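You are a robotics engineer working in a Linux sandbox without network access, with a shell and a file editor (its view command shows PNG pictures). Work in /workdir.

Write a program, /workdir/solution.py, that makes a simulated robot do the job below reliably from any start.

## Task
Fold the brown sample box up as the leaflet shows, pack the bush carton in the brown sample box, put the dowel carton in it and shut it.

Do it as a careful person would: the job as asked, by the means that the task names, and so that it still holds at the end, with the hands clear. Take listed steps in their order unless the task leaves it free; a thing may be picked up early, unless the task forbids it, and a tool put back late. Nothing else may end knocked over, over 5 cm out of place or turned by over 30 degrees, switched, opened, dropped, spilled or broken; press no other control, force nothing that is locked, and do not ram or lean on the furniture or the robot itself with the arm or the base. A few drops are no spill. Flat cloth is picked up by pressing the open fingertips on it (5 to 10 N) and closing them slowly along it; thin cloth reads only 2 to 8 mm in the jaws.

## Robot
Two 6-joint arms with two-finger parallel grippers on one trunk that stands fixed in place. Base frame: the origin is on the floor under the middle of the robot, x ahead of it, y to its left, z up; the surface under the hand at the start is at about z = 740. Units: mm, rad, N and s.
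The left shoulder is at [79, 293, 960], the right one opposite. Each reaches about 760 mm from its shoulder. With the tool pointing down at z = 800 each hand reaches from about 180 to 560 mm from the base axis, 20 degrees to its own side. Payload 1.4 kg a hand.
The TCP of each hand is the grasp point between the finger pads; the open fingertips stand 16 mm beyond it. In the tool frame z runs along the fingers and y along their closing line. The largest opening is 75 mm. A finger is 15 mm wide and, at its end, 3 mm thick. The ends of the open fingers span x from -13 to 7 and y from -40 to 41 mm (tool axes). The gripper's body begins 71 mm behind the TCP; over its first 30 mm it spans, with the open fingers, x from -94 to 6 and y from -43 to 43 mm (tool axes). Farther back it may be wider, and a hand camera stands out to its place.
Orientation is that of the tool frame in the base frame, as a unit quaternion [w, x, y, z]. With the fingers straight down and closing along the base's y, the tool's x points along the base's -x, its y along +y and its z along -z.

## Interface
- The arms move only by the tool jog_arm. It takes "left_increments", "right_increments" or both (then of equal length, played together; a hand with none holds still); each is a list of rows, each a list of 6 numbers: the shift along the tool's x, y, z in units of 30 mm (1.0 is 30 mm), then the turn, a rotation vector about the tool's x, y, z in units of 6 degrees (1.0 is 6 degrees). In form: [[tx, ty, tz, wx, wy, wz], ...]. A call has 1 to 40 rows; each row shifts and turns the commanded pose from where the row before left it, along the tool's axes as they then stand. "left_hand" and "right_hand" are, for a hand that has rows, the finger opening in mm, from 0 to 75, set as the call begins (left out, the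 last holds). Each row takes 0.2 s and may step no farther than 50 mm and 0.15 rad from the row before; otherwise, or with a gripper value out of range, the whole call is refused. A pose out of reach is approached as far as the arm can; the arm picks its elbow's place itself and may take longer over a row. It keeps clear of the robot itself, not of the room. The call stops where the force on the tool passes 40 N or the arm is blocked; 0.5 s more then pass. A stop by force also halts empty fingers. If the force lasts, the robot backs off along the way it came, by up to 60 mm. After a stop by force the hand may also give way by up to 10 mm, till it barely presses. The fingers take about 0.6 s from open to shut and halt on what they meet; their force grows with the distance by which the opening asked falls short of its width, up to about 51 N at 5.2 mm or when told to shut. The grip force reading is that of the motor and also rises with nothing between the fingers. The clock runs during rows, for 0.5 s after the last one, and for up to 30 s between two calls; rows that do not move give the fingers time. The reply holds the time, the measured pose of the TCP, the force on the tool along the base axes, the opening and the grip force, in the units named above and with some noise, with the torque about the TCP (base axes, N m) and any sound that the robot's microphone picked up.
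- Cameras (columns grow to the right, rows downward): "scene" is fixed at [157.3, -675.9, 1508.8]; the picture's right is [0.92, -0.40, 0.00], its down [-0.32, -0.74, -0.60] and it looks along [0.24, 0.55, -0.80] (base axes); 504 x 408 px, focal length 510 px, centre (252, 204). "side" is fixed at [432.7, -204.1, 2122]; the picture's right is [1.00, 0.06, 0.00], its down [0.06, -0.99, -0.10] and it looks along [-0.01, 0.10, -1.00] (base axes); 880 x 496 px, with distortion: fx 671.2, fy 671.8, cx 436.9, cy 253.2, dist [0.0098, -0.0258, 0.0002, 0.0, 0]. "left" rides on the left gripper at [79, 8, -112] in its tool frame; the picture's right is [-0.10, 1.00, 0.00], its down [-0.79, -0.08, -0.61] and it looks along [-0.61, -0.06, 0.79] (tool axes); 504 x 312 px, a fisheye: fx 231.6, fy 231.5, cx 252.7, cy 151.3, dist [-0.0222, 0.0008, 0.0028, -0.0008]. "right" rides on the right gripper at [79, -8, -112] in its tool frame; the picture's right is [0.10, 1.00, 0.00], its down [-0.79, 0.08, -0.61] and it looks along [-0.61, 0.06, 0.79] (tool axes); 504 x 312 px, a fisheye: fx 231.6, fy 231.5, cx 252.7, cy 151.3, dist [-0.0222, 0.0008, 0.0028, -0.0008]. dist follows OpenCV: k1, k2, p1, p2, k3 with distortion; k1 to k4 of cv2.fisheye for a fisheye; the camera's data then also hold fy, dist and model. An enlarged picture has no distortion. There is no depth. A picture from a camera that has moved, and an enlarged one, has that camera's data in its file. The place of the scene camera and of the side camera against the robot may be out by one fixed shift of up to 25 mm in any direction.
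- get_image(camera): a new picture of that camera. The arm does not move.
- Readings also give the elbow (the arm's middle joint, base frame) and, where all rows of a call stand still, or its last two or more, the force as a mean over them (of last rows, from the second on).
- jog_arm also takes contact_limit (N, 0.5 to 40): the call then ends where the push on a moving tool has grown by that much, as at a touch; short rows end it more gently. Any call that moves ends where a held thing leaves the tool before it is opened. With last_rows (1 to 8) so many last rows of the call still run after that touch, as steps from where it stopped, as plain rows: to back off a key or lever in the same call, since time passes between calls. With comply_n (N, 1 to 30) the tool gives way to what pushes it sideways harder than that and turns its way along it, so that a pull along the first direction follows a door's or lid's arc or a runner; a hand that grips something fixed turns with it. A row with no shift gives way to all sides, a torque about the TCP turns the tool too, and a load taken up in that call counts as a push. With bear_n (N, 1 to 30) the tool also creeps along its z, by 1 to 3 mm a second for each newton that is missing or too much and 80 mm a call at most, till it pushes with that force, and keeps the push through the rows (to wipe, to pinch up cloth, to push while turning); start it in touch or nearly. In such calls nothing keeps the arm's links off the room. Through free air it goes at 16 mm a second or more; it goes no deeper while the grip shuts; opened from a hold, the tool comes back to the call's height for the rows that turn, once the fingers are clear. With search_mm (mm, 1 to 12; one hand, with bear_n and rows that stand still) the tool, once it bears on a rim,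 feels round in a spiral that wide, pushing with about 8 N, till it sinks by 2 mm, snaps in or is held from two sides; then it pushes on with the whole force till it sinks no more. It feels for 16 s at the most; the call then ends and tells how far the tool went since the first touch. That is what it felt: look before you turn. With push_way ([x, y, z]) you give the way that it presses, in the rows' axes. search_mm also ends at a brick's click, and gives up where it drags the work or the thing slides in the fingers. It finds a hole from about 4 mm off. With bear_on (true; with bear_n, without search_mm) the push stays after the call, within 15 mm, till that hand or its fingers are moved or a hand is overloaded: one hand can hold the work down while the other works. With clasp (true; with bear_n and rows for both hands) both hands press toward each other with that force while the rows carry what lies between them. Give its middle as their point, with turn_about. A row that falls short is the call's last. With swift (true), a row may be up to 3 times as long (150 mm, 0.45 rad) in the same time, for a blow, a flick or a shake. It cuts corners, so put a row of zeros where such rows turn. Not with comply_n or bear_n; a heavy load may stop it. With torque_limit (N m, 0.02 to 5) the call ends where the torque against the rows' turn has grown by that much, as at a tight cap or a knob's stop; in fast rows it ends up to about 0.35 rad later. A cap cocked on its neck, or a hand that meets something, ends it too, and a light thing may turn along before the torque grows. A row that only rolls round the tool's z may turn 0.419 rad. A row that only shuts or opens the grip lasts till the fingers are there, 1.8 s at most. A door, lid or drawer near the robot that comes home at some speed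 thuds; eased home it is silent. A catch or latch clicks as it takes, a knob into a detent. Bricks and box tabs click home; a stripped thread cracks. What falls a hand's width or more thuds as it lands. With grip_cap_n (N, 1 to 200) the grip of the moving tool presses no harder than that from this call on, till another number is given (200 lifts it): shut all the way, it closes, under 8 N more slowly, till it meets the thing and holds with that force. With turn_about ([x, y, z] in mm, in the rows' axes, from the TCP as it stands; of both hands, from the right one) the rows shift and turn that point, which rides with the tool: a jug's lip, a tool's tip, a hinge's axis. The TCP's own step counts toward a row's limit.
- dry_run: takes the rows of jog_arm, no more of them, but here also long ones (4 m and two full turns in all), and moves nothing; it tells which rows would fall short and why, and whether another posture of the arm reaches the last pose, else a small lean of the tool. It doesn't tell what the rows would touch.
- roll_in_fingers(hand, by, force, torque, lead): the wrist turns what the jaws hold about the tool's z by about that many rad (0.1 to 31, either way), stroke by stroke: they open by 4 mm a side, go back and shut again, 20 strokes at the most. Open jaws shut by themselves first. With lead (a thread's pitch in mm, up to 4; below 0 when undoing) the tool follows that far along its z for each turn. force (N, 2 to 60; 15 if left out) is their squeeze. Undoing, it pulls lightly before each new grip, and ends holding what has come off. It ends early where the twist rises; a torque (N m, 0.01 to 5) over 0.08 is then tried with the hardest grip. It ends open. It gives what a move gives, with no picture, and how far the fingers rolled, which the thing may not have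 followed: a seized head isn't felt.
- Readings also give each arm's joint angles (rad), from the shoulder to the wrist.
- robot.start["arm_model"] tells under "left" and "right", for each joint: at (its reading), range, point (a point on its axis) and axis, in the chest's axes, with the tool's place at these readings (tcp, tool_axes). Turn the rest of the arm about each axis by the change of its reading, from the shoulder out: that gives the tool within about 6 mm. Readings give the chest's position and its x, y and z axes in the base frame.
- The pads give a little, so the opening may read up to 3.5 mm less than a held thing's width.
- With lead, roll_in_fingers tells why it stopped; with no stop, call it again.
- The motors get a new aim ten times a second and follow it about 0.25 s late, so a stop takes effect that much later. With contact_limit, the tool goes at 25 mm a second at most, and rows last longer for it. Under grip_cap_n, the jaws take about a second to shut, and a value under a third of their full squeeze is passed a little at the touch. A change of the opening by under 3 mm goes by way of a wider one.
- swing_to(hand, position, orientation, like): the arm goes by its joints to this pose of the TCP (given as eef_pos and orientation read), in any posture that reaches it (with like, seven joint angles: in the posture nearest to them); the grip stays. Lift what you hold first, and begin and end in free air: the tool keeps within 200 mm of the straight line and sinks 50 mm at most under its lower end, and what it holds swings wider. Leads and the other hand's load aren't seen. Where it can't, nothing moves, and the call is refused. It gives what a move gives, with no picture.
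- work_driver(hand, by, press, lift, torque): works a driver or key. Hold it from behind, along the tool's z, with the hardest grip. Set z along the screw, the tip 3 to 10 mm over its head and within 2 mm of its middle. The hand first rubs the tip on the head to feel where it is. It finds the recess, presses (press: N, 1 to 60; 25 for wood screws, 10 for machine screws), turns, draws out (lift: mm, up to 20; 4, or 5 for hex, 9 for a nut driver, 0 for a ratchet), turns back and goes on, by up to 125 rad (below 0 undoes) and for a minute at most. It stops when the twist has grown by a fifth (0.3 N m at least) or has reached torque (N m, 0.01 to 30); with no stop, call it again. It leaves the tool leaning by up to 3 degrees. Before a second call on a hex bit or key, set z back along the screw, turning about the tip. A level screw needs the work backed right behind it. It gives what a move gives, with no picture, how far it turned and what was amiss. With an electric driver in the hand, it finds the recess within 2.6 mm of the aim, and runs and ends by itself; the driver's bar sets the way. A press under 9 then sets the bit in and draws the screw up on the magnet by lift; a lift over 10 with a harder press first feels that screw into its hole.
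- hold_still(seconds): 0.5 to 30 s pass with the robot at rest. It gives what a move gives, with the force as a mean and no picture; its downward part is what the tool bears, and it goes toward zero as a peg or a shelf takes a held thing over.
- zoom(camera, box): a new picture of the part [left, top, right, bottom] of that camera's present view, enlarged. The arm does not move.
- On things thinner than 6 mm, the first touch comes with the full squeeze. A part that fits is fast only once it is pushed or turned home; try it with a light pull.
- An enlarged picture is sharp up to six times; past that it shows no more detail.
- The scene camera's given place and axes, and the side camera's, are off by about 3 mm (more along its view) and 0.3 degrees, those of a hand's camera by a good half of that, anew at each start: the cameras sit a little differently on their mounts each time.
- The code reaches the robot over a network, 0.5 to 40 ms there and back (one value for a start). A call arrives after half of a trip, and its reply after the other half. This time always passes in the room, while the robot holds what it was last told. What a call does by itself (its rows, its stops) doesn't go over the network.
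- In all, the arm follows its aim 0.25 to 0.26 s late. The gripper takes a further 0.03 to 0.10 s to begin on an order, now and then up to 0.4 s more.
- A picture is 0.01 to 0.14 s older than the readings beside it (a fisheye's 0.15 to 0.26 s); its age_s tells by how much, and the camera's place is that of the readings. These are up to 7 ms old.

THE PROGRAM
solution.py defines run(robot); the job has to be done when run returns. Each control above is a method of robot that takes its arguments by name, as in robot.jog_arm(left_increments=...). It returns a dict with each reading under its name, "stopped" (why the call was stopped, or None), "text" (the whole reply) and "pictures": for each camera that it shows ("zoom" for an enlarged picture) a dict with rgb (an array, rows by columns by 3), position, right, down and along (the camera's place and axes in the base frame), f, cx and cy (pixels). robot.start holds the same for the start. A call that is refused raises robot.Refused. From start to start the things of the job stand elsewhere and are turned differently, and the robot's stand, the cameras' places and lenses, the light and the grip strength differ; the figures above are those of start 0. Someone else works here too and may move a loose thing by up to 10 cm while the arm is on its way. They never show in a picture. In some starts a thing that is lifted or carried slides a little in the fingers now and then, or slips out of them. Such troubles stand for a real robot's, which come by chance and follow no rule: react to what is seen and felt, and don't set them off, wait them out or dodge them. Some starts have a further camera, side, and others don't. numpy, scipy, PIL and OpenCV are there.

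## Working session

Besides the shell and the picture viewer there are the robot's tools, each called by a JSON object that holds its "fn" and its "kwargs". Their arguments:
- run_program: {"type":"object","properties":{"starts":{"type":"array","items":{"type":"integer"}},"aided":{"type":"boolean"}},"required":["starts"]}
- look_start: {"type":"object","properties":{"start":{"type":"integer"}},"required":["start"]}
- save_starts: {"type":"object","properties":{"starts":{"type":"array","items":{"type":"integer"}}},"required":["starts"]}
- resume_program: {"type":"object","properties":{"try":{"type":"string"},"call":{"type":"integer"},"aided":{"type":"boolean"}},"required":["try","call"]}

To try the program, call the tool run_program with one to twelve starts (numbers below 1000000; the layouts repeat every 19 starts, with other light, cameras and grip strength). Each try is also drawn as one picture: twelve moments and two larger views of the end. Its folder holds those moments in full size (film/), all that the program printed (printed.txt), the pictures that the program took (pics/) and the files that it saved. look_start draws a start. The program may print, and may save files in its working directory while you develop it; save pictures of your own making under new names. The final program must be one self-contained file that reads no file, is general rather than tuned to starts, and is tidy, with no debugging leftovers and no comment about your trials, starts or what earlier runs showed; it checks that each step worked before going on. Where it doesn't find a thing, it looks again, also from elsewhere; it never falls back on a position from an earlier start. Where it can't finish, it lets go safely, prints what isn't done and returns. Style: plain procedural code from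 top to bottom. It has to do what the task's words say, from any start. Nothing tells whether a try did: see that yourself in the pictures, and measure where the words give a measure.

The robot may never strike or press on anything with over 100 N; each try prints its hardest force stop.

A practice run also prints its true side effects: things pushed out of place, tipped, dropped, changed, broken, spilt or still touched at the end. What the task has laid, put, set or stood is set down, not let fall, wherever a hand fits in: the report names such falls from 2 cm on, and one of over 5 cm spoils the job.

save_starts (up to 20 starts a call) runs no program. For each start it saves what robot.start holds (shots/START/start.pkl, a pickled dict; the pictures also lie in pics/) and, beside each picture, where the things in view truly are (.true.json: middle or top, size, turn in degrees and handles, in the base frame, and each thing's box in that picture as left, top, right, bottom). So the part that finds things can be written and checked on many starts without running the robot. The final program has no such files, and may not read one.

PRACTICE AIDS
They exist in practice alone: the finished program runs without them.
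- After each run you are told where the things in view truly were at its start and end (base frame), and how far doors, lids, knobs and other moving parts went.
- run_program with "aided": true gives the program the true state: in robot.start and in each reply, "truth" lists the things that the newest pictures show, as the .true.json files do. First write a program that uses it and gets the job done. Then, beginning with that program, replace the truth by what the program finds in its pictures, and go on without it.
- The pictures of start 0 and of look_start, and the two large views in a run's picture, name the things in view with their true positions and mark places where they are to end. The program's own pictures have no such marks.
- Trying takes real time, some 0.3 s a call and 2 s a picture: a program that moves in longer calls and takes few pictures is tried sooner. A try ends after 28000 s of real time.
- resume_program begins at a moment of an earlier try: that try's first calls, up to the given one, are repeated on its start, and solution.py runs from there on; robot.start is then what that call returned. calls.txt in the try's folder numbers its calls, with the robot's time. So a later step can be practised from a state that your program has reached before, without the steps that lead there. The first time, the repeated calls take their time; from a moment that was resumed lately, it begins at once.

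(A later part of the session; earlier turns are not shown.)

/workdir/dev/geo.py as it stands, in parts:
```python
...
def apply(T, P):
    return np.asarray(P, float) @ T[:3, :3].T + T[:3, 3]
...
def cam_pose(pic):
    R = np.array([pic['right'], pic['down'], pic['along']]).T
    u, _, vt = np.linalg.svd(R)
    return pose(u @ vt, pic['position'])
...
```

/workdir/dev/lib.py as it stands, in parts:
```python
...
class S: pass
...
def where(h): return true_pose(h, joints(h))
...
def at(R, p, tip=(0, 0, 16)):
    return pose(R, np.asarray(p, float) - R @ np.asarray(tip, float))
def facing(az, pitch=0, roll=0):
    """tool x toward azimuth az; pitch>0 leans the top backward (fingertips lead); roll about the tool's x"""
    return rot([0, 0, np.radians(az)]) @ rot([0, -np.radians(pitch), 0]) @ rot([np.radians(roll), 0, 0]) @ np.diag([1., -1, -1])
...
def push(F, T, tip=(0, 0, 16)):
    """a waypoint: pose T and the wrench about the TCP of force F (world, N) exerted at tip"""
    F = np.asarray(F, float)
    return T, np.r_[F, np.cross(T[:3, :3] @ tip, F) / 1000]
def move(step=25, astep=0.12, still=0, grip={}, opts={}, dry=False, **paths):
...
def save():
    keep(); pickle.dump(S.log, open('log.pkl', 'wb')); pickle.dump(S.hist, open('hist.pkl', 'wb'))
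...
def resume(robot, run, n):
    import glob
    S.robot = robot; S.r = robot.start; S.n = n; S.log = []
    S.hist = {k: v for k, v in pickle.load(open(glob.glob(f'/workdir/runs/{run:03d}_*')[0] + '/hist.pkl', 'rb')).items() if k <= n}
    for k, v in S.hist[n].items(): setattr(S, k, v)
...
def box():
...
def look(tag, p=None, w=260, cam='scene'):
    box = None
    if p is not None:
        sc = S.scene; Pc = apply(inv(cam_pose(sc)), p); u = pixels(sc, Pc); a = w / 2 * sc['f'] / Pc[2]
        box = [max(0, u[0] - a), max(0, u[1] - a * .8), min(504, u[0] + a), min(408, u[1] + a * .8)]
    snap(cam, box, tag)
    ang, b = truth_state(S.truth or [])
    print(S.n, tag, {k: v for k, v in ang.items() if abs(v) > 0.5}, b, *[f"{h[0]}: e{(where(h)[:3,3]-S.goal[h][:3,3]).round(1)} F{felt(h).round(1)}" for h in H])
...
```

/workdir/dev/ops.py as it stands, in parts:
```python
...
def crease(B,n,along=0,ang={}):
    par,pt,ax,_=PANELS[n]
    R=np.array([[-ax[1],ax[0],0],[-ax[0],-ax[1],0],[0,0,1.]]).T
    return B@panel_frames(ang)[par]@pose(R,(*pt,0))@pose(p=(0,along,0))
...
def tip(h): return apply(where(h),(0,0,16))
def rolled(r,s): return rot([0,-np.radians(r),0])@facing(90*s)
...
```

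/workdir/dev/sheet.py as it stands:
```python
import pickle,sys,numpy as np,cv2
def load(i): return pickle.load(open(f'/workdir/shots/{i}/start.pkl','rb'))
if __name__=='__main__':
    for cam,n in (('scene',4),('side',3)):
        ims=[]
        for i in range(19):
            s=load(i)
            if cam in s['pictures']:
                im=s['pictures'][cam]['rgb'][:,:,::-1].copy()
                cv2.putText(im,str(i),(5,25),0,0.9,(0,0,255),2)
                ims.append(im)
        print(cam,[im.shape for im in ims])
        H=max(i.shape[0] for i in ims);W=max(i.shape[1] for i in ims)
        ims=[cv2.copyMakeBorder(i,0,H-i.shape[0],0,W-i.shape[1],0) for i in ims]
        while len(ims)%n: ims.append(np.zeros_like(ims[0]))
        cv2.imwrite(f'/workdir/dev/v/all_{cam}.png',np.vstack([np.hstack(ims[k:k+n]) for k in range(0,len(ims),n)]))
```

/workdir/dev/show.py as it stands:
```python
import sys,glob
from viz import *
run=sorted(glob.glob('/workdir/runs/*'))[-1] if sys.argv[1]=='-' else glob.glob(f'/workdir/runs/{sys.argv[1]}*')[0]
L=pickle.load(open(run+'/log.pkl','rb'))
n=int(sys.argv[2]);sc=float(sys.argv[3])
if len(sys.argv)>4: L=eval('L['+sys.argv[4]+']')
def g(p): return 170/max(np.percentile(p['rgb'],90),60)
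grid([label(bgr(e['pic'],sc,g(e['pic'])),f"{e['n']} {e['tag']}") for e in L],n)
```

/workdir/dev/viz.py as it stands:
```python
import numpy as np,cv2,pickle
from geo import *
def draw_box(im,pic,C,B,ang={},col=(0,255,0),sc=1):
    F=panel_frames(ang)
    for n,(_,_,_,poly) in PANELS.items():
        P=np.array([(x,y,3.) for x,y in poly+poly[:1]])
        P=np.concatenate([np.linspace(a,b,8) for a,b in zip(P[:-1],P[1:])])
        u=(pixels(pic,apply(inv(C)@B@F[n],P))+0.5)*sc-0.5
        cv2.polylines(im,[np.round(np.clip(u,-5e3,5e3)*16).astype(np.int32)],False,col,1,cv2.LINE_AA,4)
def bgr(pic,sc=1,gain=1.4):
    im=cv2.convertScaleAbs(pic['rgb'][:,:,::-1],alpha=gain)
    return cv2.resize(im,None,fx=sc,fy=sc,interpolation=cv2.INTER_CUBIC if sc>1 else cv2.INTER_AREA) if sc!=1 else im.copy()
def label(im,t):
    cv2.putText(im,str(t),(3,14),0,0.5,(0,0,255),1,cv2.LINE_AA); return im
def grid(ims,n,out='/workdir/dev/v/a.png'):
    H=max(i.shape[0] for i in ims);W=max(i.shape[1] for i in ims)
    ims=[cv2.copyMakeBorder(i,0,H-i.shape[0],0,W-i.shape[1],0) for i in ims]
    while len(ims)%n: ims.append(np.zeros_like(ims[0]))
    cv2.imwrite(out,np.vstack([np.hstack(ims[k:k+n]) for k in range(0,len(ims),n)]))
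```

```bash
cat > /workdir/solution.py <<'E'
import sys; sys.path.insert(0,'/workdir/dev')
from ops import *
def run(robot):
  try:
    resume(robot,26,45)
    h='right';s=-1;width=55.3
    cam=cam_pose(S.scene)
    p=np.array([330,-420,1130.]);v=p-cam[:3,3];v/=np.linalg.norm(v)
    z=np.array([.55,-.6,-.45]);z-=v*(z@v)
    for pitch,r0,N,f in ((0,-3.5,12,.3),(10,-3.5,12,.3),(20,-3.5,12,.3),(20,-6,12,.3),(-10,-3.5,12,.3),(0,-2,12,.3),(0,-5,12,.3)):
        C=crease(box()[0],'side-',-30);tx=5 if pitch>0 else -8 if pitch<0 else 0
        def A(r,w,a,N=0,z=2.5,f=1): return push((0,0,-N),C@at(rolled(r,s)@rot([0,-np.radians(pitch),0]),(a,0,z),(tx,-s*w/2,16)),(tx,-s*w/2*f,16))
        def W(): return S.r[h+'_width']
        def say(t): print(pitch,r0,t,*[apply(inv(C)@where(h),(tx,k*s*W()/2,16))[::2].round(1) for k in (-1,1)],W(),S.r[h+'_gripper_force'])
        w=width+8
        move(**{h:A(0,w,-1,z=30)},grip={h:w})
        move(**{h:[A(r0,w,-1,z=6),A(r0,w,-1,N,f=f)]},step=12,still=2);say('land')
        move(**{h:A(r0,width-1,0,N+2,f=f)},grip={h:width-3.5},still=2);say('grip')
        if pitch==20 and r0==-6: look('grip',apply(C,(30,0,15)),110)
        move(**{h:A(r0,width-1,0,N+2,f=f)},grip={h:width-7.5},still=2);say('more')
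        move(**{h:A(r0,w,-1,3)},grip={h:w},still=1)
        move(**{h:A(0,w,-1,z=30)})
    move(right=at(facing(-115,-35),(400,-280,1000)),grip={h:30},still=2)
    look('tips',tip(h)+[0,0,20],90)
    move(right=at(facing(-205,0,-35),(400,-280,1000)),still=2)
    look('tips',tip(h)+[0,0,20],90)
  finally: save()
E
cd /workdir/dev; python3 mock.py "(351,-63,183)" 2>&1| grep -E "CLEAR|JOINT|Error|ROW|BODY|done" | head
```

```text
mock done
```

{"fn": "resume_program", "kwargs": {"try": "026_start0", "call": 45, "aided": true}}

```text
start 0: the program ran to its end; ended at 149 s after 47 calls; force stops 0; side effects: none; picture: runs/035_start0/film.png
truly, at the start (base frame, mm): brown sample box middle [389.0, -144.0, 741.0], turned -175.0 degrees; bush carton middle [468.0, 199.0, 748.0], turned 18.0 degrees; brown sample box inside top [389.0, -146.0, 743.0], turned -175.0 degrees; dowel carton middle [366.0, 298.0, 748.0], turned -1.0 degrees; brown sample box inner wall middle [376.0, 21.0, 741.0], turned to -0.0 degrees (shut 90.0, open 0.0); brown sample box wall top middle [378.0, -10.0, 741.0], turned to -0.0 degrees (shut 90.0, open 0.0); brown sample box right side middle [270.0, -154.0, 741.0], turned to -0.0 degrees (shut 90.0, open 0.0); brown sample box right front ear middle [262.0, -52.0, 741.0], turned to -0.0 degrees (shut 90.0, open 0.0); brown sample box front wall middle [381.0, -40.0, 741.0], turned to -0.0 degrees (shut 90.0, open 0.0); brown sample box right back ear middle [279.0, -256.0, 741.0], turned to 0.0 degrees (shut 90.0, open 0.0); brown sample box left front ear middle [499.0, -32.0, 741.0], turned to -0.0 degrees (shut 90.0, open 0.0); brown sample box back wall middle [398.0, -248.0, 741.0], turned to -0.0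 degrees (shut 90.0, open 0.0); brown sample box left side middle [508.0, -135.0, 741.0], turned to -0.0 degrees (shut 90.0, open 0.0); brown sample box right lid wing middle [298.0, -359.0, 741.0], turned to 0.0 degrees (shut 90.0, open 0.0); brown sample box lid middle [406.0, -347.0, 741.0], turned to 0.0 degrees (shut 90.0, open 0.0); brown sample box left back ear middle [516.0, -237.0, 741.0], turned to 0.0 degrees (shut 90.0, open 0.0)
truly, at the end (base frame, mm): brown sample box middle [341.0, -63.0, 742.0], turned -177.0 degrees; bush carton middle [468.0, 199.0, 748.0], turned 18.0 degrees; brown sample box inside top [341.0, -65.0, 743.0], turned -177.0 degrees; dowel carton middle [366.0, 298.0, 748.0], turned -1.0 degrees; brown sample box lid middle [352.0, -266.0, 742.0], turned to -0.0 degrees (shut 90.0, open 0.0); brown sample box left lid wing middle [460.0, -264.0, 742.0], turned to 0.4 degrees (shut 90.0, open 0.0); brown sample box lid flap middle [358.0, -361.0, 742.0], turned to 0.1 degrees (shut 90.0, open 0.0); brown sample box back wall middle [347.0, -167.0, 742.0], turned to 0.0 degrees (shut 90.0, open 0.0); brown sample box inner wall middle [332.0, 102.0, 742.0], turned to 0.2 degrees (shut 90.0, open 0.0); brown sample box left back ear middle [466.0, -159.0, 742.0], turned to 0.4 degrees (shut 90.0, open 0.0); brown sample box right lid wing middle [245.0, -276.0, 742.0], turned to 0.3 degrees (shut 90.0, open 0.0); brown sample box wall top middle [333.0, 72.0, 742.0], turned to -0.1 degrees (shut 90.0, open 0.0); brown sample box right back ear middle [228.0, -172.0, 742.0], turned to 0.2 degrees (shut 90.0, open 0.0); brown sample box front wall middle [335.0, 41.0, 742.0], turned to 0.2 degrees (shut 90.0, open 0.0); box leaflet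 middle [678.0, -158.0, 873.0], turned -88.0 degrees; brown sample box left side middle [460.0, -57.0, 742.0], turned to 0.0 degrees (shut 90.0, open 0.0)
truly, parts that move: brown sample box inner wall turns from 90 (shut) to 0 (open) degrees: -0 at the start, -0 to 0.3 on the way, 0.2 at the end; brown sample box wall top turns from 90 (shut) to 0 (open) degrees: -0 at the start, -0.1 to -0 on the way, -0.1 at the end; brown sample box right side turns from 90 (shut) to 0 (open) degrees: -0 at the start, -0 to 0.1 on the way, 0.1 at the end; brown sample box right front ear turns from 90 (shut) to 0 (open) degrees: -0 at the start, -0 to 0.2 on the way, 0.2 at the end; brown sample box front wall turns from 90 (shut) to 0 (open) degrees: -0 at the start, -0.1 to 0.5 on the way, 0.2 at the end; brown sample box right back ear turns from 90 (shut) to 0 (open) degrees: 0 at the start, 0 to 0.2 on the way, 0.2 at the end; brown sample box left front ear turns from 90 (shut) to 0 (open) degrees: -0 at the start, -0 to 0.4 on the way, 0.4 at the end; brown sample box back wall turns from 90 (shut) to 0 (open) degrees: -0 at the start, -0 to 0.2 on the way, 0 at the end
0 -3.5 land [-1.5  1.1] [61.4 -2.8] 63.1 0.1
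0 -3.5 grip [ 4.7 -0.1] [56.7 -2.4] 52.0 0.2
0 -3.5 more [ 6.5 -0.2] [55.3 -2.6] 48.9 7.0
10 -3.5 land [-2.2  1.4] [60.4 -2.6] 62.7 0.0
10 -3.5 grip [ 5.2 -0.4] [56.7 -2.8] 51.5 0.0
10 -3.5 more [ 6.  -0.2] [55.7 -2.5] 49.7 10.9
20 -3.5 land [-3.9  1.9] [59.4 -2.4] 63.4 0.0
20 -3.5 grip [ 3.3 -0.1] [55.8 -2.8] 52.6 6.9
20 -3.5 more [ 5.6 -0.2] [54.4 -2.7] 48.8 5.2
20 -6 land [-1.7  3.9] [61.3 -2.7] 63.4 0.0
20 -6 grip [8.6 1.1] [59.7 -2.8] 51.2 0.1
67 grip {} [348.0, -63.0, 741.0, -177.0, 0] l: e[0.7 0.4 0.1] F[-0.  -0.1 -0.2] r: e[ 6.7 -0.  -0.5] F[ -0.1   0.3 -13.4]
20 -6 more [11.1  0.5] [59.2 -3. ] 48.2 0.1
-10 -3.5 land [-0.3  0.6] [62.5 -2.7] 62.9 0.0
-10 -3.5 grip [ 4.  -0.6] [57.9 -3.1] 54.0 9.6
-10 -3.5 more [ 6.8 -0.6] [56.4 -2.8] 49.7 9.6
0 -2 land [-4.6  0.3] [58.9 -2.7] 63.6 0.0
0 -2 grip [0.4 0.1] [53.3 -1.8] 52.9 6.9
0 -2 more [2.7 0.1] [52.4 -1.6] 49.7 8.5
0 -5 land [-2.3  3. ] [60.8 -2.5] 63.3 0.1
0 -5 grip [8.3 0. ] [59.4 -3. ] 51.2 0.2
0 -5 more [9.1 0. ] [57.8 -3. ] 48.8 2.1
90 tips {} [341.0, -63.0, 742.0, -177.0, 0] l: e[0.7 0.4 0.1] F[-0.  -0.1 -0.2] r: e[ 0.6  0.4 -2.2] F[-0.4 -0.3  1.2]
92 tips {} [341.0, -63.0, 742.0, -177.0, 0] l: e[0.7 0.4 0.1] F[-0.  -0.1 -0.2] r: e[ 0.9 -0.2 -0.7] F[-0.1 -0.1  0.3]
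```

```bash
cd /workdir/dev; python3 show.py - 3 0.7
```

```text
(no output)
```

View /workdir/dev/v/a.png

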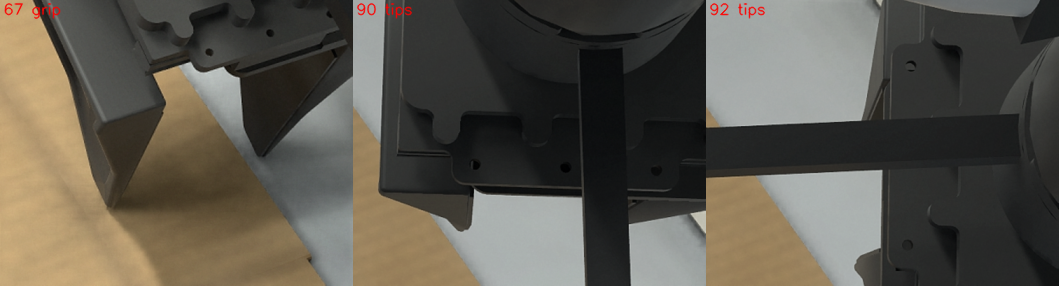

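```bash
cd /workdir; ls dev runs | head -100; cat solution.py
```

```text
dev:
__pycache__
cal0.pkl
cal1.py
cal2.py
cal_0.pkl
coll.pkl
coll.py
fric.py
geo.py
kin.py
lib.py
m.py
mock.py
ops.py
ortho0.py
reach.py
reach2.py
sheet.py
show.py
true_poses.npy
v
vis0.py
viz.py

runs:
002_start5
003_start0
004_start0
005_start0
006_start0
007_start0
008_start0
009_start0
010_start0
011_start0
012_start0
013_start0
014_start0
015_start0
016_start0
017_start0
018_start0
019_start0
020_start0
021_start0
022_start0
023_start0
024_start0
025_start0
026_start0
027_start0
028_start0
029_start0
030_start0
031_start0
032_start0
033_start0
034_start0
035_start0
import sys; sys.path.insert(0,'/workdir/dev')
from ops import *
def run(robot):
  try:
    resume(robot,26,45)
    h='right';s=-1;width=55.3
    cam=cam_pose(S.scene)
    p=np.array([330,-420,1130.]);v=p-cam[:3,3];v/=np.linalg.norm(v)
    z=np.array([.55,-.6,-.45]);z-=v*(z@v)
    for pitch,r0,N,f in ((0,-3.5,12,.3),(10,-3.5,12,.3),(20,-3.5,12,.3),(20,-6,12,.3),(-10,-3.5,12,.3),(0,-2,12,.3),(0,-5,12,.3)):
        C=crease(box()[0],'side-',-30);tx=5 if pitch>0 else -8 if pitch<0 else 0
        def A(r,w,a,N=0,z=2.5,f=1): return push((0,0,-N),C@at(rolled(r,s)@rot([0,-np.radians(pitch),0]),(a,0,z),(tx,-s*w/2,16)),(tx,-s*w/2*f,16))
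        def W(): return S.r[h+'_width']
        def say(t): print(pitch,r0,t,*[apply(inv(C)@where(h),(tx,k*s*W()/2,16))[::2].round(1) for k in (-1,1)],W(),S.r[h+'_gripper_force'])
        w=width+8
        move(**{h:A(0,w,-1,z=30)},grip={h:w})
        move(**{h:[A(r0,w,-1,z=6),A(r0,w,-1,N,f=f)]},step=12,still=2);say('land')
        move(**{h:A(r0,width-1,0,N+2,f=f)},grip={h:width-3.5},still=2);say('grip')
        if pitch==20 and r0==-6: look('grip',apply(C,(30,0,15)),110)
        move(**{h:A(r0,width-1,0,N+2,f=f)},grip={h:width-7.5},still=2);say('more')
        move(**{h:A(r0,w,-1,3)},grip={h:w},still=1)
        move(**{h:A(0,w,-1,z=30)})
    move(right=at(facing(-115,-35),(400,-280,1000)),grip={h:30},still=2)
    look('tips',tip(h)+[0,0,20],90)
    move(right=at(facing(-205,0,-35),(400,-280,1000)),still=2)
    look('tips',tip(h)+[0,0,20],90)
  finally: save()
```

```bash
cd /workdir/dev; cat geo.py kin.py lib.py
```

```text
import numpy as np, cv2
from scipy.spatial.transform import Rotation as Rot

def mirror(poly):
    return [(-x, y) for x, y in poly[::-1]]
def both(half):
    return half + mirror(half)
def flip(poly):
    return [(x, -y) for x, y in poly[::-1]]
SIDE = [(91.5, -73.8), (146.8, -73.8), (146.8, 73.8), (91.5, 73.8)]
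EAR = [(94.6, 73.3), (144.8, 73.3), (144.8, 112.5), (135.0, 133.2), (94.6, 133.2)]
WING = [(87, 138.2), (93.5, 139.8), (100.5, 143.3), (109, 150), (117, 158.3), (126, 172.5), (134.2, 189.5), (134.2, 249.6), (87, 268.3)]
# name: parent, point on the crease, crease direction, outline
PANELS = {
    'base': (None, (0, 0), (1, 0), both([(91.5, -76.5), (91.5, 76.5)])),
    'side+': ('base', (91.5, 0), (0, -1), SIDE),
    'side-': ('base', (-91.5, 0), (0, 1), mirror(SIDE)),
    'fear+': ('side+', (0, -73.3), (-1, 0), flip(EAR)),
    'fear-': ('side-', (0, -73.3), (-1, 0), mirror(flip(EAR))),
    'bear+': ('side+', (0, 73.3), (1, 0), EAR),
    'bear-': ('side-', (0, 73.3), (1, 0), mirror(EAR)),
    'front': ('base', (0, -76.5), (-1, 0), both([(92.8, -132.2), (92.8, -76.5)])),
    'top': ('front', (0, -131.5), (-1, 0), both([(88.7, -138.4), (88.7, -131.5)])),
    'inner': ('top', (0, -138.4), (-1, 0), both([(33, -192.1), (34.7, -195), (65.8, -195), (67.5, -192.1), (86, -192.1), (88.6, -138.4)])),
    'back': ('base', (0, 76.5), (1, 0), both([(91.5, 76.5), (91.5, 132.2)])),
    'lid': ('back', (0, 131.7), (1, 0), both([(87.7, 131.7), (87.7, 275)])),
    'wing+': ('lid', (87, 0), (0, -1), WING),
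    'wing-': ('lid', (-87, 0), (0, 1), mirror(WING)),
    'flap': ('lid', (0, 274.8), (1, 0), both([(82.3, 274.8), (70.3, 321.5)])),
}
def pose(R=np.eye(3), p=(0, 0, 0)):
    T = np.eye(4); T[:3, :3] = R; T[:3, 3] = p
    return T
def rot(v):
    return cv2.Rodrigues(np.asarray(v, float))[0]
def rotvec(R):
    return Rot.from_matrix(R).as_rotvec()
def turn(axis, point, angle):
    R = rot(np.asarray(axis, float) * angle)
    return pose(R, point - R @ np.asarray(point, float))
def inv(T):
    return pose(T[:3, :3].T, -T[:3, :3].T @ T[:3, 3])
def apply(T, P):
    return np.asarray(P, float) @ T[:3, :3].T + T[:3, 3]
def panel_frames(ang):
    F = {}
    for n, (par, pt, ax, _) in PANELS.items():
        F[n] = np.eye(4) if par is None else F[par] @ turn((*ax, 0), (*pt, 1.5), np.radians(ang.get(n, 0)))
    return F
def flat_pose(x, y, yaw, z=740):
    return pose(rot([0, 0, yaw]), (x, y, z))
def cam_pose(pic):
    R = np.array([pic['right'], pic['down'], pic['along']]).T
    u, _, vt = np.linalg.svd(R)
    return pose(u @ vt, pic['position'])
def pixels(pic, Pc):
    x, y, z = Pc[..., 0], Pc[..., 1], Pc[..., 2]
    model = pic.get('model')
    if model == 'fisheye':
        r = np.hypot(x, y) + 1e-9
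        t = np.arctan2(r, z); k = pic['dist']
        s = t * (1 + t**2 * (k[0] + t**2 * (k[1] + t**2 * (k[2] + t**2 * k[3])))) / r
        a, b = x * s, y * s
    else:
        z = np.maximum(z, 1e-3)
        a, b = x / z, y / z
        if 'dist' in pic:
            k1, k2, p1, p2, k3 = pic['dist']
            r2 = np.minimum(a * a + b * b, 2.0)
            g = 1 + r2 * (k1 + r2 * (k2 + r2 * k3))
            a, b = a * g + 2 * p1 * a * b + p2 * (r2 + 2 * a * a), b * g + p1 * (r2 + 2 * b * b) + 2 * p2 * a * b
    return np.stack([pic['cx'] - 0.5 + pic['f'] * a, pic['cy'] - 0.5 + pic.get('fy', pic['f']) * b], -1)
import numpy as np
from geo import *
J6=[0,1,3,4,5,6]
def arm_from(start,h):
    m=start['arm_model'][h]
    ax=np.array(m['axis'])[J6];ax/=np.linalg.norm(ax,axis=1)[:,None]
    u,_,vt=np.linalg.svd(np.array(m['tool_axes']).T)
    c=np.array([0,0,start['chest position'][2]])
    return dict(at=np.array(m['at'])[J6],range=np.array(m['range'])[J6],point=np.array(m['point'])[J6]+c,axis=ax,tool=pose(u@vt,m['tcp']+c))
def fk(A,q):
    T=np.eye(4);pts=[];axs=[];fr=[]
    for i in range(6):
        pts.append(apply(T,A['point'][i]));axs.append(T[:3,:3]@A['axis'][i])
        T=T@turn(A['axis'][i],A['point'][i],q[i]-A['at'][i]);fr.append(T)
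    return T@A['tool'],np.array(pts),np.array(axs)
def jac(T,pts,axs): return np.c_[np.cross(axs,T[:3,3]-pts),axs].T
def ik(A,G,q,it=30):
    for _ in range(it):
        T,p,a=fk(A,q);Jm=jac(T,p,a);Jm[3:]*=200
        e=np.r_[G[:3,3]-T[:3,3],200*rotvec(G[:3,:3]@T[:3,:3].T)]
        if np.linalg.norm(e)<0.05: break
        d=np.linalg.solve(Jm.T@Jm+25*np.eye(6),Jm.T@e)
        q=np.clip(q+d*min(1,0.5/abs(d).max()),*A['range'].T)
    return q,np.linalg.norm(e)
def grav(T,pts,axs):
    com=np.array([(pts[1]+pts[2])/2,(pts[2]+pts[3])/2,(pts[3]+pts[4])/2,(pts[4]+pts[5])/2,apply(T,[-40,0,-90])])
    m=np.array([1.47,0.98,0.47,0.4,0.55]);tau=np.zeros(6)
    for i in range(1,6):
        tau[i]=np.cross((com[i-1:]-pts[i])/1000,np.outer(m[i-1:],[0,0,-9.81])).sum(0)@axs[i]
    return tau
import numpy as np, cv2, pickle, time
from scipy.optimize import least_squares
from geo import *
from kin import *
import vis0
np.set_printoptions(suppress=True,linewidth=220)
H = ('left', 'right')
class S: pass
SIG = np.r_[[.015] * 3, [.04] * 3, [12] * 3, [.0003, .001, .001, .005, .005, .005], [1.5] * 3, [.003] * 3]
def read_pose(r, h):
    w, x, y, z = r[h + '_orientation']
    return pose(Rot.from_quat([x, y, z, w]).as_matrix(), r[h + '_eef_pos'])
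def init(robot, start=None):
    S.robot = robot; S.r = robot.start; S.n = 0; S.log = []; S.hist = {}; S.var = {}
    st = start or robot.start
    S.scene = {k: v for k, v in st['pictures']['scene'].items() if k != 'rgb'}
    S.arm = {h: arm_from(st, h) for h in H}
    S.cmd = {h: read_pose(S.r, h) for h in H}
    S.q = {h: joints(h) for h in H}
    S.cal = {h: np.zeros(21) for h in H}
    S.goal = {h: where(h) for h in H}
    S.push = {h: np.zeros(6) for h in H}
def joints(h):
    return ik(S.arm[h], read_pose(S.r, h), np.array(S.r[h + '_joint angles'])[J6])[0]
def true_pose(h, q, x=None):
    x = S.cal[h] if x is None else x
    A = S.arm[h]
    return pose(p=x[6:9]) @ fk(A, q + x[:6] + x[9:15] * grav(*fk(A, q)))[0]
def where(h): return true_pose(h, joints(h))
def solve(h, G, q):
    x = S.cal[h]; A = S.arm[h]
    qt, e = ik(A, pose(p=-x[6:9]) @ G, q + x[:6])
    q = qt - x[:6] - x[9:15] * grav(*fk(A, qt - x[:6]))
    return q, e + 200 * np.abs(q - np.clip(q, *A['range'].T)).sum()
def tool(p, z=(0, 0, -1), x=(-1, 0, 0)):
    z = np.array(z, float); z /= np.linalg.norm(z)
    x = np.array(x, float); x -= z * (x @ z); x /= np.linalg.norm(x)
    return pose(np.array([x, np.cross(z, x), z]).T, p)
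def at(R, p, tip=(0, 0, 16)):
    return pose(R, np.asarray(p, float) - R @ np.asarray(tip, float))
def facing(az, pitch=0, roll=0):
    """tool x toward azimuth az; pitch>0 leans the top backward (fingertips lead); roll about the tool's x"""
    return rot([0, 0, np.radians(az)]) @ rot([0, -np.radians(pitch), 0]) @ rot([np.radians(roll), 0, 0]) @ np.diag([1., -1, -1])
def between(A, B, t):
    return pose(A[:3, :3] @ rot(rotvec(A[:3, :3].T @ B[:3, :3]) * t), A[:3, 3] + (B[:3, 3] - A[:3, 3]) * t)
def densify(A, path, step, astep):
    out = []
    for B in path:
        n = int(max(1, np.ceil(np.linalg.norm(B[:3, 3] - A[:3, 3]) / step), np.ceil(np.linalg.norm(rotvec(A[:3, :3].T @ B[:3, :3])) / astep)))
        out += [between(A, B, (k + 1) / n) for k in range(n)]; A = B
    return out
def rows(A, path):
    out = []
    for B in path:
        D = inv(A) @ B
        out.append([float(v) for v in np.r_[D[:3, 3] / 30, np.degrees(rotvec(D[:3, :3])) / 6]]); A = B
    return out
GAIN = np.array([80, 80, 80, 10, 10, 10.])
def push(F, T, tip=(0, 0, 16)):
    """a waypoint: pose T and the wrench about the TCP of force F (world, N) exerted at tip"""
    F = np.asarray(F, float)
    return T, np.r_[F, np.cross(T[:3, :3] @ tip, F) / 1000]
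def move(step=25, astep=0.12, still=0, grip={}, opts={}, dry=False, **paths):
    G = {}
    for h, p in paths.items():
        A, wa = S.goal[h], S.push[h]; G[h] = []
        for w in p if isinstance(p, list) else [p]:
            B, wb = w if isinstance(w, tuple) else (w, np.zeros(6))
            seg = densify(A, [B], step, astep)
            m = max(len(seg), int(np.ceil(np.linalg.norm((wb - wa)[:3]) / 2)))
            G[h] += [(between(A, B, k / m), wa + (wb - wa) * k / m) for k in range(1, m + 1)]
            A, wa = B, wb
    n = max(len(p) for p in G.values()) + still
    G = {h: p + [p[-1]] * (n - len(p)) for h, p in G.items()}
    Q = {}; P = {}
    for h in G:
        q = S.q[h]; Q[h] = []; P[h] = []
        for T, w in G[h]:
            q, e = solve(h, T, q); Q[h].append(q)
            if e > 1: raise RuntimeError(f'UNREACHABLE {h} {T[:3, 3].round()} {q.round(2)} {e:.1f}')
            Jm = jac(*fk(S.arm[h], q)); Jm[:3] /= 1000
            qc = q + Jm.T @ w / GAIN
            qk = np.clip(qc, S.arm[h]['range'][:, 0] + 0.01, S.arm[h]['range'][:, 1] - 0.01)
            if abs(qk - qc).max() > 0.011: print('push clipped', qc.round(2))
            P[h].append(fk(S.arm[h], qk)[0])
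    if getattr(S.robot, 'mock', 0): clear_check(Q, grip)
    for k in range(0, n, 40):
        a = {h + '_increments': rows(S.cmd[h], p[k:k + 40]) for h, p in P.items()}
        if dry: return S.robot.dry_run(**a)['text']
        a.update({h + '_hand': g for h, g in grip.items()})
        keep(); S.r = S.robot.jog_arm(**a, **opts); S.n += 1
        j = min(n, k + 40) - 1
        for h in P: S.cmd[h], (S.goal[h], S.push[h]), S.q[h] = P[h][j], G[h][j], Q[h][j]
        extra = [l for l in S.r['text'].split('\n') if not l.startswith(('left_', 'right_', 'time_s', 'chest', 'left joints', 'right joints'))]
        if extra: print('   [%d]' % S.n, extra)
        if S.r['stopped'] or 'out of reach' in S.r['text']:
            if not S.r['stopped']: raise RuntimeError('short')
            print('STOP', S.n, S.r['stopped'])
            for h in P: S.cmd[h] = read_pose(S.r, h); S.q[h] = joints(h); S.goal[h] = where(h); S.push[h] = np.zeros(6)
            break
    return S.r
def felt(h):
    """force that the tool exerts, from the servo deflection"""
    q = joints(h); qc = ik(S.arm[h], S.cmd[h], q)[0]
    Jm = jac(*fk(S.arm[h], q))[:3] / 1000
    wgt = 1 / np.array([.5, .5, .5, .08, .08, .08])
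    return np.linalg.lstsq(Jm.T * wgt[:, None], GAIN * (qc - q) * wgt, rcond=None)[0]
def snap(cam, box=None, tag=''):
    keep()
    r = S.robot.get_image(camera=cam) if box is None else S.robot.zoom(camera=cam, box=[int(b) for b in box])
    S.n += 1
    p = list(r['pictures'].values())[0]
    S.truth = r.get('truth')
    S.log.append(dict(n=S.n, cam=cam, tag=tag, pic=p, r={k: v for k, v in S.r.items() if k not in ('pictures', 'text')}, cmd=dict(S.cmd), truth=S.truth, tp={h: where(h) for h in H}))
    return p
def save():
    keep(); pickle.dump(S.log, open('log.pkl', 'wb')); pickle.dump(S.hist, open('hist.pkl', 'wb'))
KEEP = ('width', 'cmd', 'q', 'cal', 'goal', 'push', 'scene', 'arm', 'var')
def keep():
    import copy
    S.width = {h: S.r[h + '_width'] for h in H}
    S.hist[S.n] = {k: (getattr(S, k) if k in ('scene', 'arm') else copy.deepcopy(getattr(S, k))) for k in KEEP}
def resume(robot, run, n):
    import glob
    S.robot = robot; S.r = robot.start; S.n = n; S.log = []
    S.hist = {k: v for k, v in pickle.load(open(glob.glob(f'/workdir/runs/{run:03d}_*')[0] + '/hist.pkl', 'rb')).items() if k <= n}
    for k, v in S.hist[n].items(): setattr(S, k, v)
def wait(t):
    keep(); S.r = S.robot.hold_still(seconds=t); S.n += 1
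def box():
    t = {NAMES.get(e['name'][17:], e['name']): e for e in S.r['truth']}
    P = []; Q = []
    for n, p in (('side+', (91.5, 0)), ('side-', (-91.5, 0)), ('front', (0, -76.5)), ('back', (0, 76.5))):
        if n in t: P.append(p); Q.append(t[n]['pivot'][:2])
    if 'lid' in t and abs(t.get('back', {'now': 9})['now']) < 3: P.append((0, 131.7)); Q.append(t['lid']['pivot'][:2])
    P.append((0, 0)); Q.append(t['brown sample box']['centre'][:2])
    P = np.array(P) @ [1, 1j]; Q = np.array(Q) @ [1, 1j]
    y = np.angle(((Q - Q.mean()) * np.conj(P - P.mean())).sum()); c = Q.mean() - P.mean() * np.exp(1j * y)
    ang = S.var.setdefault('ang', {n: 0 for n in PANELS}); S.seen = [n for n in t if 'now' in t[n]]
    ang.update({n: t[n]['now'] for n in S.seen})
    return flat_pose(c.real, c.imag, y), dict(ang)
def rep(tag):
    B, a = box(); b = truth_state(S.r['truth'])[1]
    print(S.n, tag, B[:2, 3].round(1), round(np.degrees(np.arctan2(B[1, 0], B[0, 0])) % 360, 1), *([f'z{b[2]} tilt{b[4]}'] if b[2] > 742 or b[4] > 1 else []), ' '.join(f'{k}:{v:.0f}' + '?' * (k not in S.seen) for k, v in a.items() if abs(v) > 1.5), 'w', S.r['left_width'], S.r['right_width'])
NAMES = {'right side': 'side+', 'left side': 'side-', 'right front ear': 'fear+', 'left front ear': 'fear-', 'right back ear': 'bear+', 'left back ear': 'bear-', 'front wall': 'front', 'wall top': 'top', 'inner wall': 'inner', 'back wall': 'back', 'lid': 'lid', 'right lid wing': 'wing+', 'left lid wing': 'wing-', 'lid flap': 'flap'}
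def truth_state(truth):
    ang = {NAMES[t['name'][17:]]: t['now'] for t in truth if t['name'][17:] in NAMES}
    b = [t for t in truth if t['name'] == 'brown sample box']
    return ang, (b[0]['centre'] + [b[0]['yaw'], b[0]['tilt']] if b else None)
def look(tag, p=None, w=260, cam='scene'):
    box = None
    if p is not None:
        sc = S.scene; Pc = apply(inv(cam_pose(sc)), p); u = pixels(sc, Pc); a = w / 2 * sc['f'] / Pc[2]
        box = [max(0, u[0] - a), max(0, u[1] - a * .8), min(504, u[0] + a), min(408, u[1] + a * .8)]
    snap(cam, box, tag)
    ang, b = truth_state(S.truth or [])
    print(S.n, tag, {k: v for k, v in ang.items() if abs(v) > 0.5}, b, *[f"{h[0]}: e{(where(h)[:3,3]-S.goal[h][:3,3]).round(1)} F{felt(h).round(1)}" for h in H])
def pose_error(A, B):
    D = inv(A) @ B
    return np.r_[D[:3, 3], rotvec(D[:3, :3])]
def eye(h, q, X, x): return true_pose(h, q, x) @ X @ pose(rot(x[18:]), x[15:18])
def fit_cal(h, obs):
    def res(y):
        return np.concatenate([W @ pose_error(C, eye(h, q, X, y * SIG)) for q, X, C, W in obs] + [y])
    s = least_squares(res, np.zeros(21), loss='soft_l1', f_scale=2)
    S.cal[h] = s.x * SIG
    print(h, 'cal rms', s.fun[:-21].std().round(2), (S.cal[h] * np.where(SIG < 1, 57.3, 1)).round(2))

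def spheres(h, q, w):
    x = S.cal[h]; T, p, a = fk(S.arm[h], q + x[:6]); T = pose(p=x[6:9]) @ T; p = p + x[6:9]
    L = []; line = lambda a, b, n: np.linspace(np.array(a, float), np.array(b, float), n)
    for s in (1, -1):
        y = s * (w / 2 + 3)
        L += [('finger', apply(T, v), 5) for v in np.r_[line((1, y, 11), (1, y, -66), 8), line((-8, y, 11), (-84, y, -66), 10)]]
    L += [('body', apply(T, (x, y, -86)), 16) for x in (-79, -56, -32, -9) for y in (-28, 0, 28)]
    L += [('motor', apply(T, (-44.7, 0, z)), 32) for z in (-125, -145, -165)]
    e = 8 if h == 'left' else -8
    L += [('stalk', apply(T, v), 8) for v in line((-10, 0, -128), (79, e, -118), 8)] + [('camera', apply(T, (84, e, -118)), 20)]
    L += [('wrist', v, 42) for v in line(p[4], p[3], 4)] + [('forearm', v, 34) for v in line(p[3], p[2], 9)] + [('upper', v, 40) for v in line(p[2], p[1], 6)]
    return [l[0] for l in L], np.array([l[1] for l in L]), np.array([l[2] for l in L])
def clearance(q, w):
    (na, pa, ra), (nb, pb, rb) = (spheres(h, q[h], w[h]) for h in H)
    D = np.linalg.norm(pa[:, None] - pb[None], axis=2) - ra[:, None] - rb[None]
    i, j = np.unravel_index(D.argmin(), D.shape)
    return D[i, j], na[i], nb[j]
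def clear_check(Q, grip):
    w = {h: grip.get(h, S.r[h + '_width']) for h in H}; n = len(list(Q.values())[0])
    c = min((*clearance({h: Q[h][k] if h in Q else S.q[h] for h in H}, w), k) for k in range(n))
    if c[0] < 35: print('  CLEAR', S.n + 1, round(c[0]), c[1:], n)
    for h in Q:
        m = min((min(np.minimum(q - S.arm[h]['range'][:, 0], S.arm[h]['range'][:, 1] - q)), k) for k, q in enumerate(Q[h]))
        if m[0] < 0.08: print('  JOINT', S.n + 1, h, Q[h][m[1]].round(2))
        b = []
        for q in Q[h]:
            na, p, r = spheres(h, q, w[h]); k = (p[:, 2] - r < 870) & (p[:, 2] + r > 790) & np.array([v != 'upper' for v in na])
            if k.any(): b.append((p[k, 0] - r[k]).min())
        if b and min(b) < 200: print('  BODY', S.n + 1, h, round(min(b)))
```

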